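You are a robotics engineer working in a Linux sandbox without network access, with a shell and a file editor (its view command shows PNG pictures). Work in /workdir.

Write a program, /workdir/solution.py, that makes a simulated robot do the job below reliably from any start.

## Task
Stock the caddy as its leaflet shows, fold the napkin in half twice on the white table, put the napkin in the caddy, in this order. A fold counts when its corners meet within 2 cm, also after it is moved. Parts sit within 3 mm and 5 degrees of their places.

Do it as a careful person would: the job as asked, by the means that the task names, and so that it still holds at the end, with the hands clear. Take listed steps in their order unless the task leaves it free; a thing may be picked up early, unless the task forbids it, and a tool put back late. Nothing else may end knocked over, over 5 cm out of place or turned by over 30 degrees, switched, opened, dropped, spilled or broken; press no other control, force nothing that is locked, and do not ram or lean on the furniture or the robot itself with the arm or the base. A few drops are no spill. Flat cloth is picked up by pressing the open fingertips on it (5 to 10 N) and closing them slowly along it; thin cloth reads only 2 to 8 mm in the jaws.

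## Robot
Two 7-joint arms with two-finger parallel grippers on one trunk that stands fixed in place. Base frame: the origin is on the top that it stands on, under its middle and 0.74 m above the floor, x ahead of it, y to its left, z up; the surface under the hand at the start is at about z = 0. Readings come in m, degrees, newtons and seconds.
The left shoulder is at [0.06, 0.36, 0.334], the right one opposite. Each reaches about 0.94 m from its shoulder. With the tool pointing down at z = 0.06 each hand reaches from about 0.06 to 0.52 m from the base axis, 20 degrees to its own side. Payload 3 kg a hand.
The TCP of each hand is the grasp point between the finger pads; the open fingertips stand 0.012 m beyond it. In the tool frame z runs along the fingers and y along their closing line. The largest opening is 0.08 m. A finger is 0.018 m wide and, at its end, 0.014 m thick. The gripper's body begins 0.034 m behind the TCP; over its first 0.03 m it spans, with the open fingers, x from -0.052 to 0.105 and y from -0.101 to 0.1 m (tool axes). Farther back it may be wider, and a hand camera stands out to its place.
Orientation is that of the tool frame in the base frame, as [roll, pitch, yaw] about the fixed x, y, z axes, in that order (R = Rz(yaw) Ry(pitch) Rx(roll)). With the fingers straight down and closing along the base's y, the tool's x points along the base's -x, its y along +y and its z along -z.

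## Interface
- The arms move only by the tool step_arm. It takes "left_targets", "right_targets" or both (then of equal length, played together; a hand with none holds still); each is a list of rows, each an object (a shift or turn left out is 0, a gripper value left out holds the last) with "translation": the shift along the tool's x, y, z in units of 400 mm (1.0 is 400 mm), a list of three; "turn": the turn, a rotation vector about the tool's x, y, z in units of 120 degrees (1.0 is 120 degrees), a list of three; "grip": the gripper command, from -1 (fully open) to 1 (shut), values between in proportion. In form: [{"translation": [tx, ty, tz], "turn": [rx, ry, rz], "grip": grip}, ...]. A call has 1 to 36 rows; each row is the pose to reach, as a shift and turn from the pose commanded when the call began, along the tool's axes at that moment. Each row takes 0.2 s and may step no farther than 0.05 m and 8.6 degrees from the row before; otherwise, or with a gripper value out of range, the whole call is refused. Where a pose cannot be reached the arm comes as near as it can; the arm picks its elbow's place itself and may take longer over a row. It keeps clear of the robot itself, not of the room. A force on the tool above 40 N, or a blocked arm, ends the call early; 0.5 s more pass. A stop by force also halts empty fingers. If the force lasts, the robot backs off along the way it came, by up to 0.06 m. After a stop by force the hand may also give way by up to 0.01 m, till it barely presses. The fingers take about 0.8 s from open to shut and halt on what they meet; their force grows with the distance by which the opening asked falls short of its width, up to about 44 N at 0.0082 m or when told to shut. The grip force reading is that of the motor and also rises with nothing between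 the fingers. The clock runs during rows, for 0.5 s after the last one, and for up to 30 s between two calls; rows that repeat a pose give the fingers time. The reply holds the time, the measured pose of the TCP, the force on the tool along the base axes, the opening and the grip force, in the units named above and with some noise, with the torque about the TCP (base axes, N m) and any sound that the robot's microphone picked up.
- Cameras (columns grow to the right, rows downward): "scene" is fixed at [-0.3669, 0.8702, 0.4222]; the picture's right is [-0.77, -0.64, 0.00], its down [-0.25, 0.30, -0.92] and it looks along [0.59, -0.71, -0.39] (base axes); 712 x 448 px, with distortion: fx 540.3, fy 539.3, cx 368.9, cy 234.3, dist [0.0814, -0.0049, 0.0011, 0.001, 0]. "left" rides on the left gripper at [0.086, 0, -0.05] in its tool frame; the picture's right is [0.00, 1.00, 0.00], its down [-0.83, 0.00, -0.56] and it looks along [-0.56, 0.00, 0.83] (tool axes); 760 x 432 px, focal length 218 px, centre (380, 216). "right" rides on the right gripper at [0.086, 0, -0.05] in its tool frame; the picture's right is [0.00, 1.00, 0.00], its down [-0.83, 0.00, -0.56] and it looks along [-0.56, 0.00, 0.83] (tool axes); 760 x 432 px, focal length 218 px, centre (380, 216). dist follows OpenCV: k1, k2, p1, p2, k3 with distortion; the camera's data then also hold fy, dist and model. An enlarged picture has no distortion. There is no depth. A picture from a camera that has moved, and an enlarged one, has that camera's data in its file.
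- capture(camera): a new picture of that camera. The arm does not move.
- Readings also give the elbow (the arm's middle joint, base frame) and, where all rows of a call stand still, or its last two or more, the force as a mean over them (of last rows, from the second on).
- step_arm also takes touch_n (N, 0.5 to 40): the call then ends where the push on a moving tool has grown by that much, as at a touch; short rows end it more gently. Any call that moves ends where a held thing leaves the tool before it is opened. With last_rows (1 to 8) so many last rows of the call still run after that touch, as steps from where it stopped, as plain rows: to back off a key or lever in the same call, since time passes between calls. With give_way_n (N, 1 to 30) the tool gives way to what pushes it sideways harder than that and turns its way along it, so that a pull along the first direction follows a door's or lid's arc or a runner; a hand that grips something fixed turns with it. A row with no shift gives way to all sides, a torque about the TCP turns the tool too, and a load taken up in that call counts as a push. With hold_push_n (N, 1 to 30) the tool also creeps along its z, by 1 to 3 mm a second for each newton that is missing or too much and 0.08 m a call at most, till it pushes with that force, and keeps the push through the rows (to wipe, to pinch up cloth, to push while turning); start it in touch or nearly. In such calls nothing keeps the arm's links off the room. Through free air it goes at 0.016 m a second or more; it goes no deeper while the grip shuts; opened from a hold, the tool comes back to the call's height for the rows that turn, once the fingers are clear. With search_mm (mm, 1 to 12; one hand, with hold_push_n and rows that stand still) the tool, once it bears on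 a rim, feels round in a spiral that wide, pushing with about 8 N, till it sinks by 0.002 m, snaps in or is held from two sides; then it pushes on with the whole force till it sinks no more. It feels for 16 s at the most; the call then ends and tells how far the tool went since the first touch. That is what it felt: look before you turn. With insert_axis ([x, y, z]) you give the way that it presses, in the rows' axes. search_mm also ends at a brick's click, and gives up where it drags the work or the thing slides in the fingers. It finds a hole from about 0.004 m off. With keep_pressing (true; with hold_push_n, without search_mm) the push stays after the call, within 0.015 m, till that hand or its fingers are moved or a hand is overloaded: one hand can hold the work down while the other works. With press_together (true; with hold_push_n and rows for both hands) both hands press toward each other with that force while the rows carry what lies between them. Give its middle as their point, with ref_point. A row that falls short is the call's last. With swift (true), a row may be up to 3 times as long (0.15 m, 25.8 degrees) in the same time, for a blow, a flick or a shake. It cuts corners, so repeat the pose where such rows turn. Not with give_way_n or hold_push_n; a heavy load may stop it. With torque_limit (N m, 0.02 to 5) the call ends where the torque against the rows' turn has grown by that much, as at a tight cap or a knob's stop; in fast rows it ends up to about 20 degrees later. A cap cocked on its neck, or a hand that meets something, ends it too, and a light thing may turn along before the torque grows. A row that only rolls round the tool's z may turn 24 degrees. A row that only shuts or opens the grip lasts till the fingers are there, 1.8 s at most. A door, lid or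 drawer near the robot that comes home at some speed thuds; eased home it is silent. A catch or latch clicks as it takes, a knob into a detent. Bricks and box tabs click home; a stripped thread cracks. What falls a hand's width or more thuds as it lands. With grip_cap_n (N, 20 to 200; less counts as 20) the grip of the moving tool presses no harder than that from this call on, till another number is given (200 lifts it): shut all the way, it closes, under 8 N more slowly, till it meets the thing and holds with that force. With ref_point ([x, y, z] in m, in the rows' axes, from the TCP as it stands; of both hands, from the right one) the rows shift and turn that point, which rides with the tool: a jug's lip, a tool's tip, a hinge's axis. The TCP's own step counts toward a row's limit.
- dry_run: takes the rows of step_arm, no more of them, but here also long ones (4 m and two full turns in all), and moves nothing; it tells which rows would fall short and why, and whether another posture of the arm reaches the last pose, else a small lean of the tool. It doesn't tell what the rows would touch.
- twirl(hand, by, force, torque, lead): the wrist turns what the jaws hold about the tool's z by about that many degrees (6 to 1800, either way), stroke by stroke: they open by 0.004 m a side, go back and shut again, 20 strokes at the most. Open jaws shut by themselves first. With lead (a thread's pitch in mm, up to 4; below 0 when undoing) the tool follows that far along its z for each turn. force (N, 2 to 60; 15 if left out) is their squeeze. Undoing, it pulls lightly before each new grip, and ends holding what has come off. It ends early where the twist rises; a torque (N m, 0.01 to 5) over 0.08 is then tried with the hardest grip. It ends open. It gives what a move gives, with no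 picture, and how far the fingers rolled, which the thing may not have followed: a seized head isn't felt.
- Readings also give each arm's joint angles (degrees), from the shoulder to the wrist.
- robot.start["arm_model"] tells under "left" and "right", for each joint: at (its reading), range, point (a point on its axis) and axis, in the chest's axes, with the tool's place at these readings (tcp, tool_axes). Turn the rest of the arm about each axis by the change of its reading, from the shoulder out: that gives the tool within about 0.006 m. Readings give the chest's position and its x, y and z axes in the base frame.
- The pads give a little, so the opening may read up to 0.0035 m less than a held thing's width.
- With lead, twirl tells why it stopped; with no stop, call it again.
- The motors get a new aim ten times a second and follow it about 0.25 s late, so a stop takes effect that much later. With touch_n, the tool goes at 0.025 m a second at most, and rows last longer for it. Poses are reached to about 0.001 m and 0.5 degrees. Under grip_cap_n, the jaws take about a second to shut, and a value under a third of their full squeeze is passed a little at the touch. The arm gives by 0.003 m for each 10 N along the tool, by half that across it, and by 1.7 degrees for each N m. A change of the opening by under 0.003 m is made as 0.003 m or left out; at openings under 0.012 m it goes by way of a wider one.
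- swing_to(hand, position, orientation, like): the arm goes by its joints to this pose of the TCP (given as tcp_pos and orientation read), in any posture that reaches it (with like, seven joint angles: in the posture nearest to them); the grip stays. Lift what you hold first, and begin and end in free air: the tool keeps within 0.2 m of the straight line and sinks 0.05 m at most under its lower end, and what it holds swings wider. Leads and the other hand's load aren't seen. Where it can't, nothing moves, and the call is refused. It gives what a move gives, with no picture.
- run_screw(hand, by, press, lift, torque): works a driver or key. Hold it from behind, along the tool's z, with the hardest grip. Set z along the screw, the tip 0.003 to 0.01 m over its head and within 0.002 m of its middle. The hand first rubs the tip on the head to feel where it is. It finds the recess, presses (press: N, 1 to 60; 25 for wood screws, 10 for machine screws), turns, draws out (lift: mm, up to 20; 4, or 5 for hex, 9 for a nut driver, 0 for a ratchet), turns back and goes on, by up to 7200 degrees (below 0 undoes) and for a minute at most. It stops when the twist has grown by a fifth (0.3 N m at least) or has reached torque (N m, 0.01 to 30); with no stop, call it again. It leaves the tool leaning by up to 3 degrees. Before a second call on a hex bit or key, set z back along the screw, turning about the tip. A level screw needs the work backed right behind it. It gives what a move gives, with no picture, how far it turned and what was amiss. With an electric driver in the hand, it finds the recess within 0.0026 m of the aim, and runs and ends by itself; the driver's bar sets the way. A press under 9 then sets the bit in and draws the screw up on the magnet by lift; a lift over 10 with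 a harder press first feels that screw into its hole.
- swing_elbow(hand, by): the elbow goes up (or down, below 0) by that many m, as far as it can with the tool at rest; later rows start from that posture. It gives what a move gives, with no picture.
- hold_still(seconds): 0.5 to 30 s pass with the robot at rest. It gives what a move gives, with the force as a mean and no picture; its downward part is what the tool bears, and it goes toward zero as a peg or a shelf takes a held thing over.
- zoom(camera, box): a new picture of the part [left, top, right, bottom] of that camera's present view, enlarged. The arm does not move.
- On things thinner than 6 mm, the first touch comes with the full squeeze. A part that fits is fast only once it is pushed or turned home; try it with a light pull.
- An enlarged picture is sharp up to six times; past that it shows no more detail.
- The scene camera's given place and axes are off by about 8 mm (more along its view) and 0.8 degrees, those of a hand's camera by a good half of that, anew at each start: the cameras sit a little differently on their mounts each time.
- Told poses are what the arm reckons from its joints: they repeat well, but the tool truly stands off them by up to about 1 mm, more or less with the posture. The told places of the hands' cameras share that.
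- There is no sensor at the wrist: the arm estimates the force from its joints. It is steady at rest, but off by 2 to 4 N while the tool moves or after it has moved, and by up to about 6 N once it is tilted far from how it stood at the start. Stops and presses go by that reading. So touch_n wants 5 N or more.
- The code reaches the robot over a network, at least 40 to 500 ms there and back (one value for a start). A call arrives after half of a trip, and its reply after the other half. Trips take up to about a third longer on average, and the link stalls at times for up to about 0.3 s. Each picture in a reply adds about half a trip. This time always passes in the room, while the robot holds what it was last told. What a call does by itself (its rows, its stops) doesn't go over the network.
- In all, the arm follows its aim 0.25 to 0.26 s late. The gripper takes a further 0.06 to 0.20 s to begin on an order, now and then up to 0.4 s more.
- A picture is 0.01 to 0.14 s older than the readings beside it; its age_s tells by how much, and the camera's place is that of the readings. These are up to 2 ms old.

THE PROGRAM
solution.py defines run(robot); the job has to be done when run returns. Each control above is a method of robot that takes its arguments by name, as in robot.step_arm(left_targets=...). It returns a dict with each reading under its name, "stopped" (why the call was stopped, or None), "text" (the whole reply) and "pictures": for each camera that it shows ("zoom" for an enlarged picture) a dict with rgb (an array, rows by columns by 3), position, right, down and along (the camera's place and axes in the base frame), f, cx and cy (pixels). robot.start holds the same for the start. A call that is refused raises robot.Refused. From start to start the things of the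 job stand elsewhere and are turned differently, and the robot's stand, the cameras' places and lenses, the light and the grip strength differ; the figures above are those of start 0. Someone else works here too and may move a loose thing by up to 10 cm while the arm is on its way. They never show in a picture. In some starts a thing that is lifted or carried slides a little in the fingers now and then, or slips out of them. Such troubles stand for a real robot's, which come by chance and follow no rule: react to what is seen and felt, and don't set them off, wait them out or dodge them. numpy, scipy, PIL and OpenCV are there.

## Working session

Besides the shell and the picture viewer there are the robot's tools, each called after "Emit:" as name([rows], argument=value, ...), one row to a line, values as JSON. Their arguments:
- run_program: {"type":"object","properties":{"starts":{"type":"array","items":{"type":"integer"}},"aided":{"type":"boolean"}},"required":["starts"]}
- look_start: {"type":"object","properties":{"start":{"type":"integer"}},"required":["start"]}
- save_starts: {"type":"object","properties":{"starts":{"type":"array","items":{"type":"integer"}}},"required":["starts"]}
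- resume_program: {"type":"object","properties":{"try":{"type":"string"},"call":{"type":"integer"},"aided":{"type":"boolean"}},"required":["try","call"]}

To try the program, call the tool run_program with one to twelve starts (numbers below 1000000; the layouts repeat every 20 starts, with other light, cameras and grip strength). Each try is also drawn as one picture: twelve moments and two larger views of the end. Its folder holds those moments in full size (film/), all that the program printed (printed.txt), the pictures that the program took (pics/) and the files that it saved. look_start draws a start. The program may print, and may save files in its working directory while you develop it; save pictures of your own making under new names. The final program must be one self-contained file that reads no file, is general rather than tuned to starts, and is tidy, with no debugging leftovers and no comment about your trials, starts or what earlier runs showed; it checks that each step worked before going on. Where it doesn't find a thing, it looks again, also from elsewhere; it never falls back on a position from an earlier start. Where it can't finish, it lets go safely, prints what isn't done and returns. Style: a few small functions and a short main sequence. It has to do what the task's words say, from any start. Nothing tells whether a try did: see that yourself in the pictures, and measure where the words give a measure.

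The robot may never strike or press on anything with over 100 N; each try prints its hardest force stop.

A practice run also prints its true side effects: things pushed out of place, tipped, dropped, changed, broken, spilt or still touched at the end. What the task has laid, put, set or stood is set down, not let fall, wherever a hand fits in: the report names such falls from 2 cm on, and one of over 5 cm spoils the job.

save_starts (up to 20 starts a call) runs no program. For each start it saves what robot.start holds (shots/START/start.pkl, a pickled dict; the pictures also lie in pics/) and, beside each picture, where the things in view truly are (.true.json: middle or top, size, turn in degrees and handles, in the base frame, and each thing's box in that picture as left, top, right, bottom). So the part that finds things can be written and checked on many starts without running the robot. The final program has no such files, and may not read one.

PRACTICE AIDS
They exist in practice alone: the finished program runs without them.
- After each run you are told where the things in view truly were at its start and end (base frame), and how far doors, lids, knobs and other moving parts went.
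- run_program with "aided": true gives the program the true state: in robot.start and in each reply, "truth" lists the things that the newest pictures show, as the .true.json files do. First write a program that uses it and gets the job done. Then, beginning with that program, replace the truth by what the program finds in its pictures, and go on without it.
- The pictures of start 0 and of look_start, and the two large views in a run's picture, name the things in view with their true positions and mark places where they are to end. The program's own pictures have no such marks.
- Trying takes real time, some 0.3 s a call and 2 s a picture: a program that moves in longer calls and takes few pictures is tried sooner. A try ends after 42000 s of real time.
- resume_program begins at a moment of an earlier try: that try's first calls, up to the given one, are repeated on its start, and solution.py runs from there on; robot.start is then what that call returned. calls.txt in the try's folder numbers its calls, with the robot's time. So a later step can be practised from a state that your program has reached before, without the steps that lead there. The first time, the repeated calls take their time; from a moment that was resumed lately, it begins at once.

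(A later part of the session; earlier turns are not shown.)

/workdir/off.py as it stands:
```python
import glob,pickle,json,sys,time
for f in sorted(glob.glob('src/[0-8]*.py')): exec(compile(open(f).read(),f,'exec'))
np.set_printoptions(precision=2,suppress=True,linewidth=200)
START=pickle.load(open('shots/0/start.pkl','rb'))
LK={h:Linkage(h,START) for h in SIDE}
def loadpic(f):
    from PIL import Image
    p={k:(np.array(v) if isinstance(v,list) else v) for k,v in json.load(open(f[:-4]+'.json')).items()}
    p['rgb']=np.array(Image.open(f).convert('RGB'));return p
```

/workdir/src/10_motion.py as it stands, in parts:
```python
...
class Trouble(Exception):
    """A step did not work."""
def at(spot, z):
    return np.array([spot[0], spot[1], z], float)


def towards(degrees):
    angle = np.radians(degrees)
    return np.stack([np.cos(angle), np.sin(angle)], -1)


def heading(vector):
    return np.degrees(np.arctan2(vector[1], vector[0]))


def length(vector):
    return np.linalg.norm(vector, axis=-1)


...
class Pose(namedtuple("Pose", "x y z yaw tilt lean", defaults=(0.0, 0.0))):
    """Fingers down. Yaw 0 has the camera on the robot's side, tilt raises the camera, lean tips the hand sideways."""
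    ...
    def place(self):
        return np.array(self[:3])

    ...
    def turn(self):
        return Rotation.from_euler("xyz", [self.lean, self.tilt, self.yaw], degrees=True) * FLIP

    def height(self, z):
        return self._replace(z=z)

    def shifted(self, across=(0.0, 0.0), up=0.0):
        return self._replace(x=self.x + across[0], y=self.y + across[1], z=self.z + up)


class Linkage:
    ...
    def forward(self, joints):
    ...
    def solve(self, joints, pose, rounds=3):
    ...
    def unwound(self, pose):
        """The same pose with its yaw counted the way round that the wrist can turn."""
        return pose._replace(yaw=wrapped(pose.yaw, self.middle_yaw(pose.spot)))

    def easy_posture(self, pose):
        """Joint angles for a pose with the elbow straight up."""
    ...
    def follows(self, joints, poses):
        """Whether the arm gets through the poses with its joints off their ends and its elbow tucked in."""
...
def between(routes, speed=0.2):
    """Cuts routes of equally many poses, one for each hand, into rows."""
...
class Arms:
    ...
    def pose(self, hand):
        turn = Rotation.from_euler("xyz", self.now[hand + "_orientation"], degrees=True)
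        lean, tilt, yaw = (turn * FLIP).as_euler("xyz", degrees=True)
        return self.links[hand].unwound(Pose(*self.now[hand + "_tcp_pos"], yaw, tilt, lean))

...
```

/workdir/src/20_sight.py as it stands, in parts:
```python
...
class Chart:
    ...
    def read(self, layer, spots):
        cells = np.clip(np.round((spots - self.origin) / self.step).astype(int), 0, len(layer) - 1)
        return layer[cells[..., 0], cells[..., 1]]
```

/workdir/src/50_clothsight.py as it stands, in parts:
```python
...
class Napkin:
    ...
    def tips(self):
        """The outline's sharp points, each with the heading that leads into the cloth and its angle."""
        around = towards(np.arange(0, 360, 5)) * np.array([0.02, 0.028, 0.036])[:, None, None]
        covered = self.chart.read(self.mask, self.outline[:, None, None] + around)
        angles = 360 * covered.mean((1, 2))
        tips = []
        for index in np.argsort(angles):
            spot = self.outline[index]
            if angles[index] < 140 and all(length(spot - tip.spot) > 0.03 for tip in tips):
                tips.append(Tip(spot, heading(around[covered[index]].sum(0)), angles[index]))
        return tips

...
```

View /workdir/view/m.jpg

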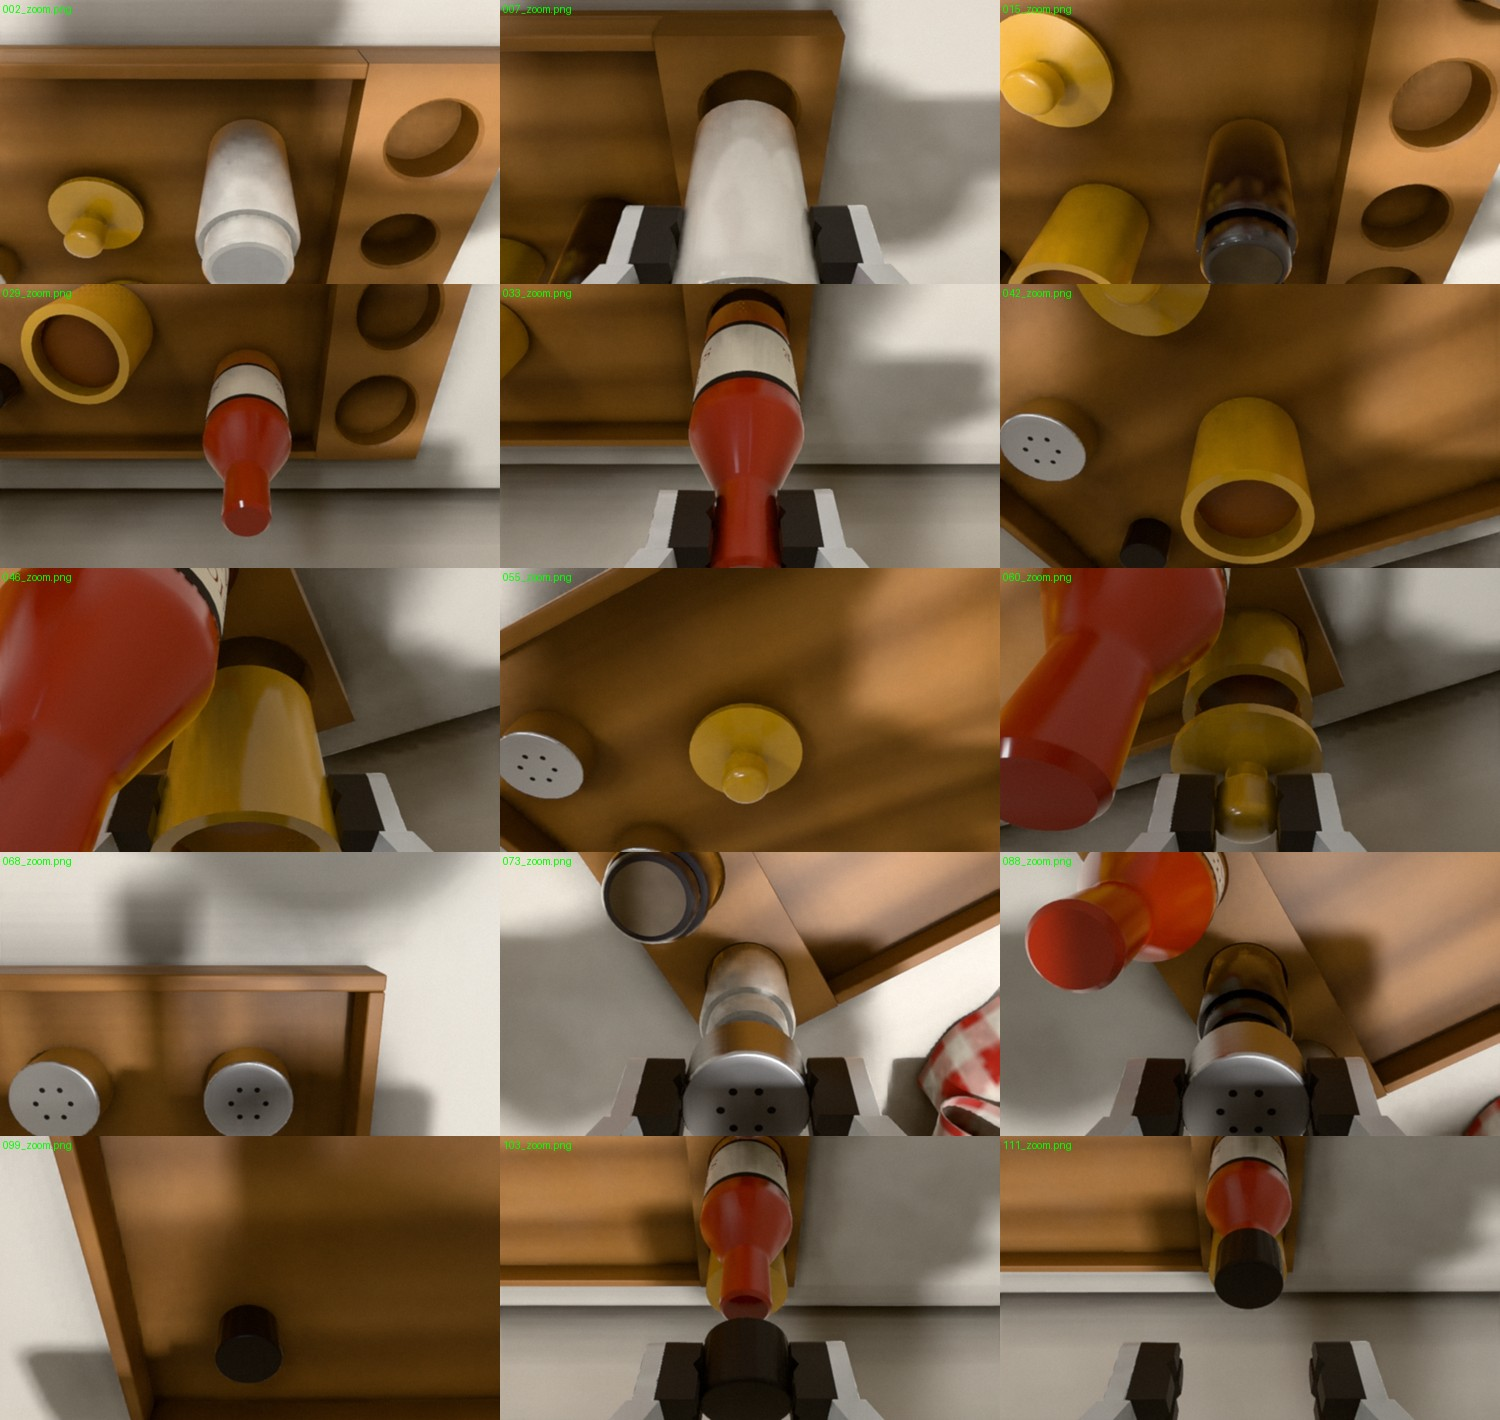

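```bash
cd /workdir && cat > src/30_parts.py <<'E'


# ---------------------------------------------------------------- the caddy and its parts

CADDY_SIZE, CADDY_TOP, CADDY_FLOOR = np.array([0.304, 0.24]), 0.022, 0.006
TRAY_MIDDLE = (-0.029, 0.0)
HOLES = [((0.12, 0.0864), 0.0185), ((0.12, 0.0288), 0.0185), ((0.12, -0.0288), 0.0205), ((0.12, -0.0864), 0.0235)]

# Heights count from a part's foot. The crown is the circle on top; seat is the height of the foot once in place.
Part = namedtuple("Part", "name colour radius height crown grip_height grip_width hole seat clicks")
PARTS = [
    Part("salt shaker", "white", 0.0175, 0.068, 0.015, 0.046, 0.035, 0, CADDY_FLOOR, False),
    Part("pepper shaker", "black", 0.0175, 0.068, 0.015, 0.046, 0.035, 1, CADDY_FLOOR, False),
    Part("sauce bottle", "red", 0.0195, 0.115, 0.009, 0.106, 0.018, 2, CADDY_FLOOR, False),
    Part("honey pot", "yellow", 0.0225, 0.05, 0.0225, 0.042, 0.045, 3, CADDY_FLOOR, False),
    Part("honey pot lid", "yellow", 0.0225, 0.029, 0.008, 0.028, 0.016, 3, 0.05, False),
    Part("salt cap", "white", 0.017, 0.015, 0.017, 0.016, 0.034, 0, 0.064, True),
    Part("pepper cap", "white", 0.017, 0.015, 0.017, 0.016, 0.034, 1, 0.064, True),
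    Part("sauce cap", "black", 0.012, 0.018, 0.012, 0.016, 0.024, 2, 0.106, True),
]


class Caddy(namedtuple("Caddy", "x y angle")):
    """Its own first axis points from the tray to the row of holes."""

    @property
    def axes(self):
        return towards(np.array([self.angle, self.angle + 90]))

    @property
    def corners(self):
        return self.spot(np.array([(1, 1), (1, -1), (-1, -1), (-1, 1)]) * CADDY_SIZE / 2)

    def spot(self, own=(0.0, 0.0)):
        return self[:2] + np.asarray(own) @ self.axes

    def beyond(self, spots, size=CADDY_SIZE):
        return (np.abs((spots - self[:2]) @ self.axes.T) - size / 2).max(-1)
E
cat > src/40_stock.py <<'E'


# ---------------------------------------------------------------- stocking

HOVER = 0.045


def hand_points(gap):
    """Points that fill the fingers, the gripper's body, its camera and the wrist, in the tool's axes."""
    boxes = [((-0.009, 0.009), (gap / 2, gap / 2 + 0.014), (-0.01, 0.012)),
             ((-0.01, 0.01), (gap / 2, gap / 2 + 0.03), (-0.034, -0.015)),
             ((-0.03, 0.03), (0, 0.101), (-0.1, -0.034)),
             ((-0.055, -0.03), (0, 0.016), (-0.08, -0.045)),
             ((0.075, 0.11), (0, 0.016), (-0.08, -0.045)),
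             ((0.03, 0.11), (0, 0.016), (-0.1, -0.07)),
             ((-0.05, 0.05), (0, 0.05), (-0.28, -0.27))]
    half = np.array([point for box in boxes
                     for point in product(*(np.linspace(*span, int(np.ptp(span) / 0.012) + 2) for span in box))])
    return np.vstack([half, half * (1, -1, 1)])


def clearance(pose, hand, caddy, standing):
    """Room between the hand and the standing parts. On the outer side it has to keep close over the caddy."""
    points = pose.place + pose.turn.apply(hand)
    room = [points[:, 1].min() - caddy.corners[:, 1].min() + 0.045, points[:, 2].min()]
    for part, foot in standing:
        away, over = length(points[:, :2] - foot[:2]), points[:, 2] - foot[2]
        room += [np.maximum(away - part.radius, over - 0.75 * part.height).min(),
                 np.maximum(away - part.crown, over - part.height).min()]
    return min(room)


def carrying_route(part, pick, put, standing):
    """From the grasp to above the place, no higher than it takes to pass over what stands near the way."""
    way = np.linspace(pick.spot, put.spot, 20)
    tops = [CADDY_TOP + part.grip_height]
    for other, foot in standing:
        near = length(way - foot[:2]).min() < other.radius + part.radius + 0.02
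        tops.append(foot[2] + other.height + (part.grip_height if near else 0.0))
    level = max(tops) + 0.015
    bend = pick.shifted(0.15 * (put.spot - pick.spot)) if pick.tilt else pick
    return [pick.shifted(up=0.025), bend.height(level), put.height(level)]


def plan_transfer(links, part, source, target, caddy, standing):
    """The roomiest and most upright way of holding the hand in which the arm can make the whole transfer."""
    hand = hand_points(part.grip_width + 0.014)
    spins = (0, 60, -60, 120, -120) if part.seat > CADDY_FLOOR else (0,)
    options = []
    for tilt in (0, 15, 30):
        ends = [{yaw: links.unwound(Pose(*foot, yaw, tilt).shifted(up=part.grip_height)) for yaw in range(0, 360, 10)}
                for foot in (source, target)]
        rooms = [{yaw: clearance(pose, hand, caddy, standing) for yaw, pose in end.items()} for end in ends]
        for yaw, spin in product(ends[0], spins):
            pick, put = ends[0][yaw], ends[1][(yaw + spin) % 360]
            room = min(rooms[0][yaw], rooms[1][(yaw + spin) % 360], 0.012)
            strain = sum(abs(pose.yaw - heading(pose.spot - links.shoulder)) for pose in (pick, put))
            if room > 0.002:
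                options.append((tilt + abs(spin) / 3 + strain / 20 - 3000 * room, pick, put))
    for _, pick, put in sorted(options)[:400]:
        above = pick.shifted(up=HOVER)
        route = [above, pick, *carrying_route(part, pick, put, standing), put]
        if links.follows(links.easy_posture(above), between([route])[0]):
            return pick, put
    raise Trouble(f"there is no safe way to move the {part.name}")
E
python3 - <<'E'
from off import *
cad=Caddy(0.357,-0.52,0)
SRC=[(.402,-.447),(.402,-.52),(.402,-.593),(.328,-.56),(.328,-.48),(.254,-.447),(.254,-.52),(.254,-.593)]
where={p:at(s,0.006) for p,s in zip(PARTS,SRC)}
L=LK['right']
for p in PARTS:
    t=time.time()
    tg=at(cad.spot(HOLES[p.hole][0]),p.seat)
    st=[(o,f) for o,f in where.items() if o!=p and not (o.hole==p.hole and length(f[:2]-tg[:2])<0.01)]
    try:
        a,b=plan_transfer(L,p,where[p],tg,cad,st)
        hp=hand_points(p.grip_width+.014)
        print(p.name,np.round(a[2:5],3),np.round(b[2:5],3),'room %.3f %.3f'%(clearance(a,hp,cad,st),clearance(b,hp,cad,st)),'level %.3f'%carrying_route(p,a,b,st)[-1].z,L.easy_posture(a.shifted(up=HOVER)),'%.1fs'%(time.time()-t))
    except Trouble as e: print(e,time.time()-t)
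    where[p]=tg
E
```

```text
salt shaker [  0.05 -40.     0.  ] [  0.05 -40.     0.  ] room 0.012 0.012 level 0.136 [-14.32  -0.39  -0.   164.48  -0.01  15.91  25.71] 0.1s
pepper shaker [  0.05 -60.     0.  ] [  0.05 -60.     0.  ] room 0.005 0.006 level 0.136 [-25.12   2.59  -0.   160.11  -0.01  17.3   34.91] 0.1s
sauce bottle [  0.11 -60.     0.  ] [  0.11 -60.     0.  ] room 0.016 0.026 level 0.143 [-34.31  -3.7   -0.   153.59  -0.    30.11  25.72] 0.1s
there is no safe way to move the honey pot 0.04253673553466797
there is no safe way to move the honey pot lid 0.20080089569091797
salt cap [  0.02 -50.    30.  ] [  0.08 -50.    30.  ] room 0.007 0.014 level 0.136 [-28.94  -0.54  -0.27 169.43  15.85  40.56   6.05] 0.5s
pepper cap [  0.02 -10.    15.  ] [ 0.08 50.   15.  ] room 0.008 0.013 level 0.136 [-39.43  -2.36   0.19 172.43 -17.98  24.14 -11.89] 0.3s
sauce cap [ 0.02 50.   15.  ] [ 0.12 50.   15.  ] room 0.008 0.029 level 0.094 [-55.26   2.6    0.23 166.66 -65.48  15.96 -40.9 ] 0.2s
```

```bash
cd /workdir && python3 - <<'E'
from off import *
cad=Caddy(0.357,-0.52,0)
SRC=[(.402,-.447),(.402,-.52),(.402,-.593),(.328,-.56),(.328,-.48),(.254,-.447),(.254,-.52),(.254,-.593)]
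where={p:at(s,0.006) for p,s in zip(PARTS,SRC)}
L=LK['right']
for p in PARTS:
    tg=at(cad.spot(HOLES[p.hole][0]),p.seat)
    st=[(o,f) for o,f in where.items() if o!=p and not (o.hole==p.hole and length(f[:2]-tg[:2])<0.01)]
    hp=hand_points(p.grip_width+.014)
    if 'honey' in p.name or 'pepper s' in p.name:
      Y=range(-150,150,10); print(p.name,' '.join('%4d'%y for y in Y))
      for tilt in (0,15,30):
        for nm,f in(('pick',where[p]),('put ',tg)):
            o=[]
            for y in Y:
                ps=L.unwound(Pose(*f,y,tilt).shifted(up=p.grip_height)); ab=ps.shifted(up=HOVER)
                ok=L.follows(L.easy_posture(ab),between([[ab,ps,ps.height(0.1)]])[0])
                o.append('%3d%s'%(1000*clearance(ps,hp,cad,st),' ' if ok else '*'))
            print(nm,'%2d'%tilt,' '*(len(p.name)-7),' '.join(o))
    where[p]=tg
E
```

```text
pepper shaker -150 -140 -130 -120 -110 -100  -90  -80  -70  -60  -50  -40  -30  -20  -10    0   10   20   30   40   50   60   70   80   90  100  110  120  130  140
pick  0         -6*  -2    6    4    4    4    4    4    4    4    6   -2   -6   -6   -6   -6   -6   -6   -6   -2    6    4    0   -4   -6   -4    0    4    6   -2 
put   0          4*  10*  11   11   11   11   12   11   11    5    2    5    4   -5   -7   -6   -6   -5    4    4    4    4    4   11   12   11   11    5    2    5 
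pick 15        -15  -10   -4    1   -9  -11  -11  -11   -9    1   -4  -10  -15  -12   -9   -7   -4   -4    0    7   16   11    0   -3   -3   -3    0    3    5    7 
put  15          2    8   14   18   19   21   22   21    7   -1    2    5    2   -1   -4   -7  -10   -8    0    3    3    3    3    3    4    3    3    3    3    3 
pick 30        -14  -16  -11  -18  -24  -24  -18  -24  -24  -18  -11  -16  -14  -15  -10   -5   -3    4    8   16   17   14   13   13   13    8   -2   -5    2    5 
put  30          1    6   12   10    4    4   10    2   -4   -4    2    5    1    0   -4   -6   -9  -11   -5   -7   -7   -6   -5   -6   -6   -6   -5   -6   -7   -7 
honey pot -150 -140 -130 -120 -110 -100  -90  -80  -70  -60  -50  -40  -30  -20  -10    0   10   20   30   40   50   60   70   80   90  100  110  120  130  140
pick  0     17   23   22   23   22   23   26   24   24   25   24   23   17   14   13   14   13   14   17   23   22   21   16   13   14   13   16   21   24   23 
put   0    -23* -18   -9    0   -3   -3   -3   -3   -2    0   -9  -18  -23  -26  -26  -22  -26  -26  -23  -18  -15  -24  -30  -32  -31  -32  -30  -24  -15  -18 
pick 15     10    9    0   -4   -5   -2    4   -2   -5   -4    0    9   10   11   12   14   13   15   18   22   22   23   18   23   25   23   25   25*  25*  24*
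put  15    -36  -37  -46  -50  -51  -49  -42  -49  -51  -50  -46  -37  -36  -35  -30  -22  -24  -23  -18  -18  -12  -11  -15  -17  -16  -17  -15  -11  -12  -18 
pick 30     -9  -31  -47  -58  -64  -64  -58  -64  -64  -58  -47  -31   -9    4   12   14   14   14   19   21   17   10   15   24   24   23   24   24   25*  24*
put  30    -56  -77  -93  -105  -110  -110  -104  -110  -110  -105  -93  -77  -56  -42  -34  -22  -22  -19  -16  -16  -15  -14  -15  -17  -17  -17  -15  -14  -15  -16 
honey pot lid -150 -140 -130 -120 -110 -100  -90  -80  -70  -60  -50  -40  -30  -20  -10    0   10   20   30   40   50   60   70   80   90  100  110  120  130  140
pick  0         22*  22*  22*  22*  22*  22*  22*  22*  22*  22*  22*  22*  22*  22*  22*  22*  22*  22*  22*  22*  22*  22*  22*  22*  22*  22*  22*  22*  22*  22*
put   0        -23* -18   -9    2   12    9    8    9   12    2   -9  -18  -23  -26  -26  -22  -26  -26  -23  -18  -15  -24  -30  -32  -31  -32  -30  -24  -15  -18 
pick 15         20*  20*  20*  20   20   20   20   20   20   20   20   20   20   20   20   20   20   20   20   20   20   20   20   20*  20*  20*  20*  20*  20*  20*
put  15        -36  -37  -46  -50  -51  -49  -42  -49  -51  -50  -46  -37  -36  -35  -30  -22  -24  -23  -18  -11   -4  -11  -15  -17  -16  -17  -15  -11   -4  -11 
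pick 30         19   19   19   19   15   15   19   15   15   14   19   19   19   19   19   19   19   19   18   19   15   17   19   19   19   19   19   19   19   19*
put  30        -56  -77  -93  -105  -110  -110  -104  -110  -110  -105  -93  -77  -56  -42  -34  -22  -22  -19  -13   -6   -5   -3   -6   -6   -7   -6   -6   -3   -5   -6 
```

```bash
cd /workdir && python3 - <<'E'
s=open('src/30_parts.py').read()
a='    Part("sauce bottle", "red", 0.0195, 0.115, 0.009, 0.106, 0.018, 2, CADDY_FLOOR, False),\n'
b='    Part("honey pot", "yellow", 0.0225, 0.05, 0.0225, 0.042, 0.045, 3, CADDY_FLOOR, False),\n'
s=s.replace(a+b,b+a); open('src/30_parts.py','w').write(s)
s=open('src/40_stock.py').read()
s=s.replace("tops = [CADDY_TOP + part.grip_height]","tops = [put.z + 0.03]")
s=s.replace("for tilt in (0, 15, 30):","for tilt in (0, 5, 10, 20, 30):").replace("range(0, 360, 10)","range(0, 360, 5)").replace("sorted(options)[:400]","sorted(options)")
s=s.replace("tops.append(foot[2] + other.height + (part.grip_height if near else 0.0))","tops.append(foot[2] + other.height + (part.grip_height if near else -0.01))")
s=s.replace("other.radius + part.radius + 0.02","other.radius + part.radius + 0.012")
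open('src/40_stock.py','w').write(s)
E
cat > /tmp/pl.py <<'E'
from off import *
cad=Caddy(0.357,-0.52,0)
SRC=[(.402,-.447),(.402,-.52),(.328,-.56),(.402,-.593),(.328,-.48),(.254,-.447),(.254,-.52),(.254,-.593)]
where={p:at(s,0.006) for p,s in zip(PARTS,SRC)}
L=LK['right']
for p in PARTS:
    t=time.time()
    tg=at(cad.spot(HOLES[p.hole][0]),p.seat)
    st=[(o,f) for o,f in where.items() if o!=p and not (o.hole==p.hole and length(f[:2]-tg[:2])<0.01)]
    try:
        a,b=plan_transfer(L,p,where[p],tg,cad,st)
        hp=hand_points(p.grip_width+.014)
        rt=between([[a.shifted(up=HOVER),a,*carrying_route(p,a,b,st),b]])[0]
        q=L.easy_posture(a.shifted(up=HOVER));Q=[]
        for x in rt: q=L.solve(q,x);Q.append(np.r_[q,L.forward(q)[3][3][1]])
        Q=np.array(Q)
        print(p.name,np.round(a[2:5],3),np.round(b[2:5],3),'room %.3f %.3f way %.3f'%(clearance(a,hp,cad,st),clearance(b,hp,cad,st),min(clearance(x,hp,cad,st) for x in rt)),'level %.3f'%carrying_route(p,a,b,st)[-1].z,'q4',Q[:,3].max().round(1),'elb',Q[:,7].min().round(2),'%.1fs'%(time.time()-t))
    except Trouble as e: print(e,time.time()-t)
    where[p]=tg
E
python3 - < /tmp/pl.py
```

```text
salt shaker [  0.05 -35.     0.  ] [  0.05 -35.     0.  ] room 0.012 0.012 way 0.012 level 0.126 q4 164.8 elb -0.39 0.2s
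pepper shaker [ 0.05 50.    5.  ] [ 0.05 50.    5.  ] room 0.010 0.009 way 0.009 level 0.126 q4 158.3 elb -0.42 0.2s
there is no safe way to move the honey pot 0.16640114784240723
sauce bottle [  0.11 -60.     0.  ] [  0.11 -60.     0.  ] room 0.016 0.026 way 0.016 level 0.177 q4 153.8 elb -0.42 0.2s
honey pot lid [  0.03 -90.     5.  ] [  0.08 -90.     5.  ] room 0.021 0.004 way 0.004 level 0.164 q4 171.6 elb -0.43 0.3s
salt cap [  0.02 -45.    30.  ] [  0.08 -45.    30.  ] room 0.007 0.012 way 0.007 level 0.126 q4 168.2 elb -0.43 2.2s
pepper cap [ 0.02 45.   30.  ] [ 0.08 45.   30.  ] room 0.007 0.008 way 0.007 level 0.126 q4 169.7 elb -0.44 1.4s
sauce cap [  0.02 -80.     5.  ] [  0.12 -80.     5.  ] room 0.009 0.032 way 0.009 level 0.167 q4 169.2 elb -0.48 0.3s
```

```bash
cd /workdir && ls && ls src exp exp/old
```

```text
__pycache__
build.sh
cs.sh
exp
jl.py
kin.py
mont.py
off.py
pics
pr.sh
runs
sh.sh
shots
solution.py
src
start0
tools_truth.py
view
viz.py
exp:
cl.py
dev.py
e10.py
e11.py
e8.py
e9.py
old

exp/old:
cl.py
e2.py
e3.py
e5.py
e6.py
e7.py

src:
10_motion.py
20_sight.py
30_parts.py
40_stock.py
50_clothsight.py
```

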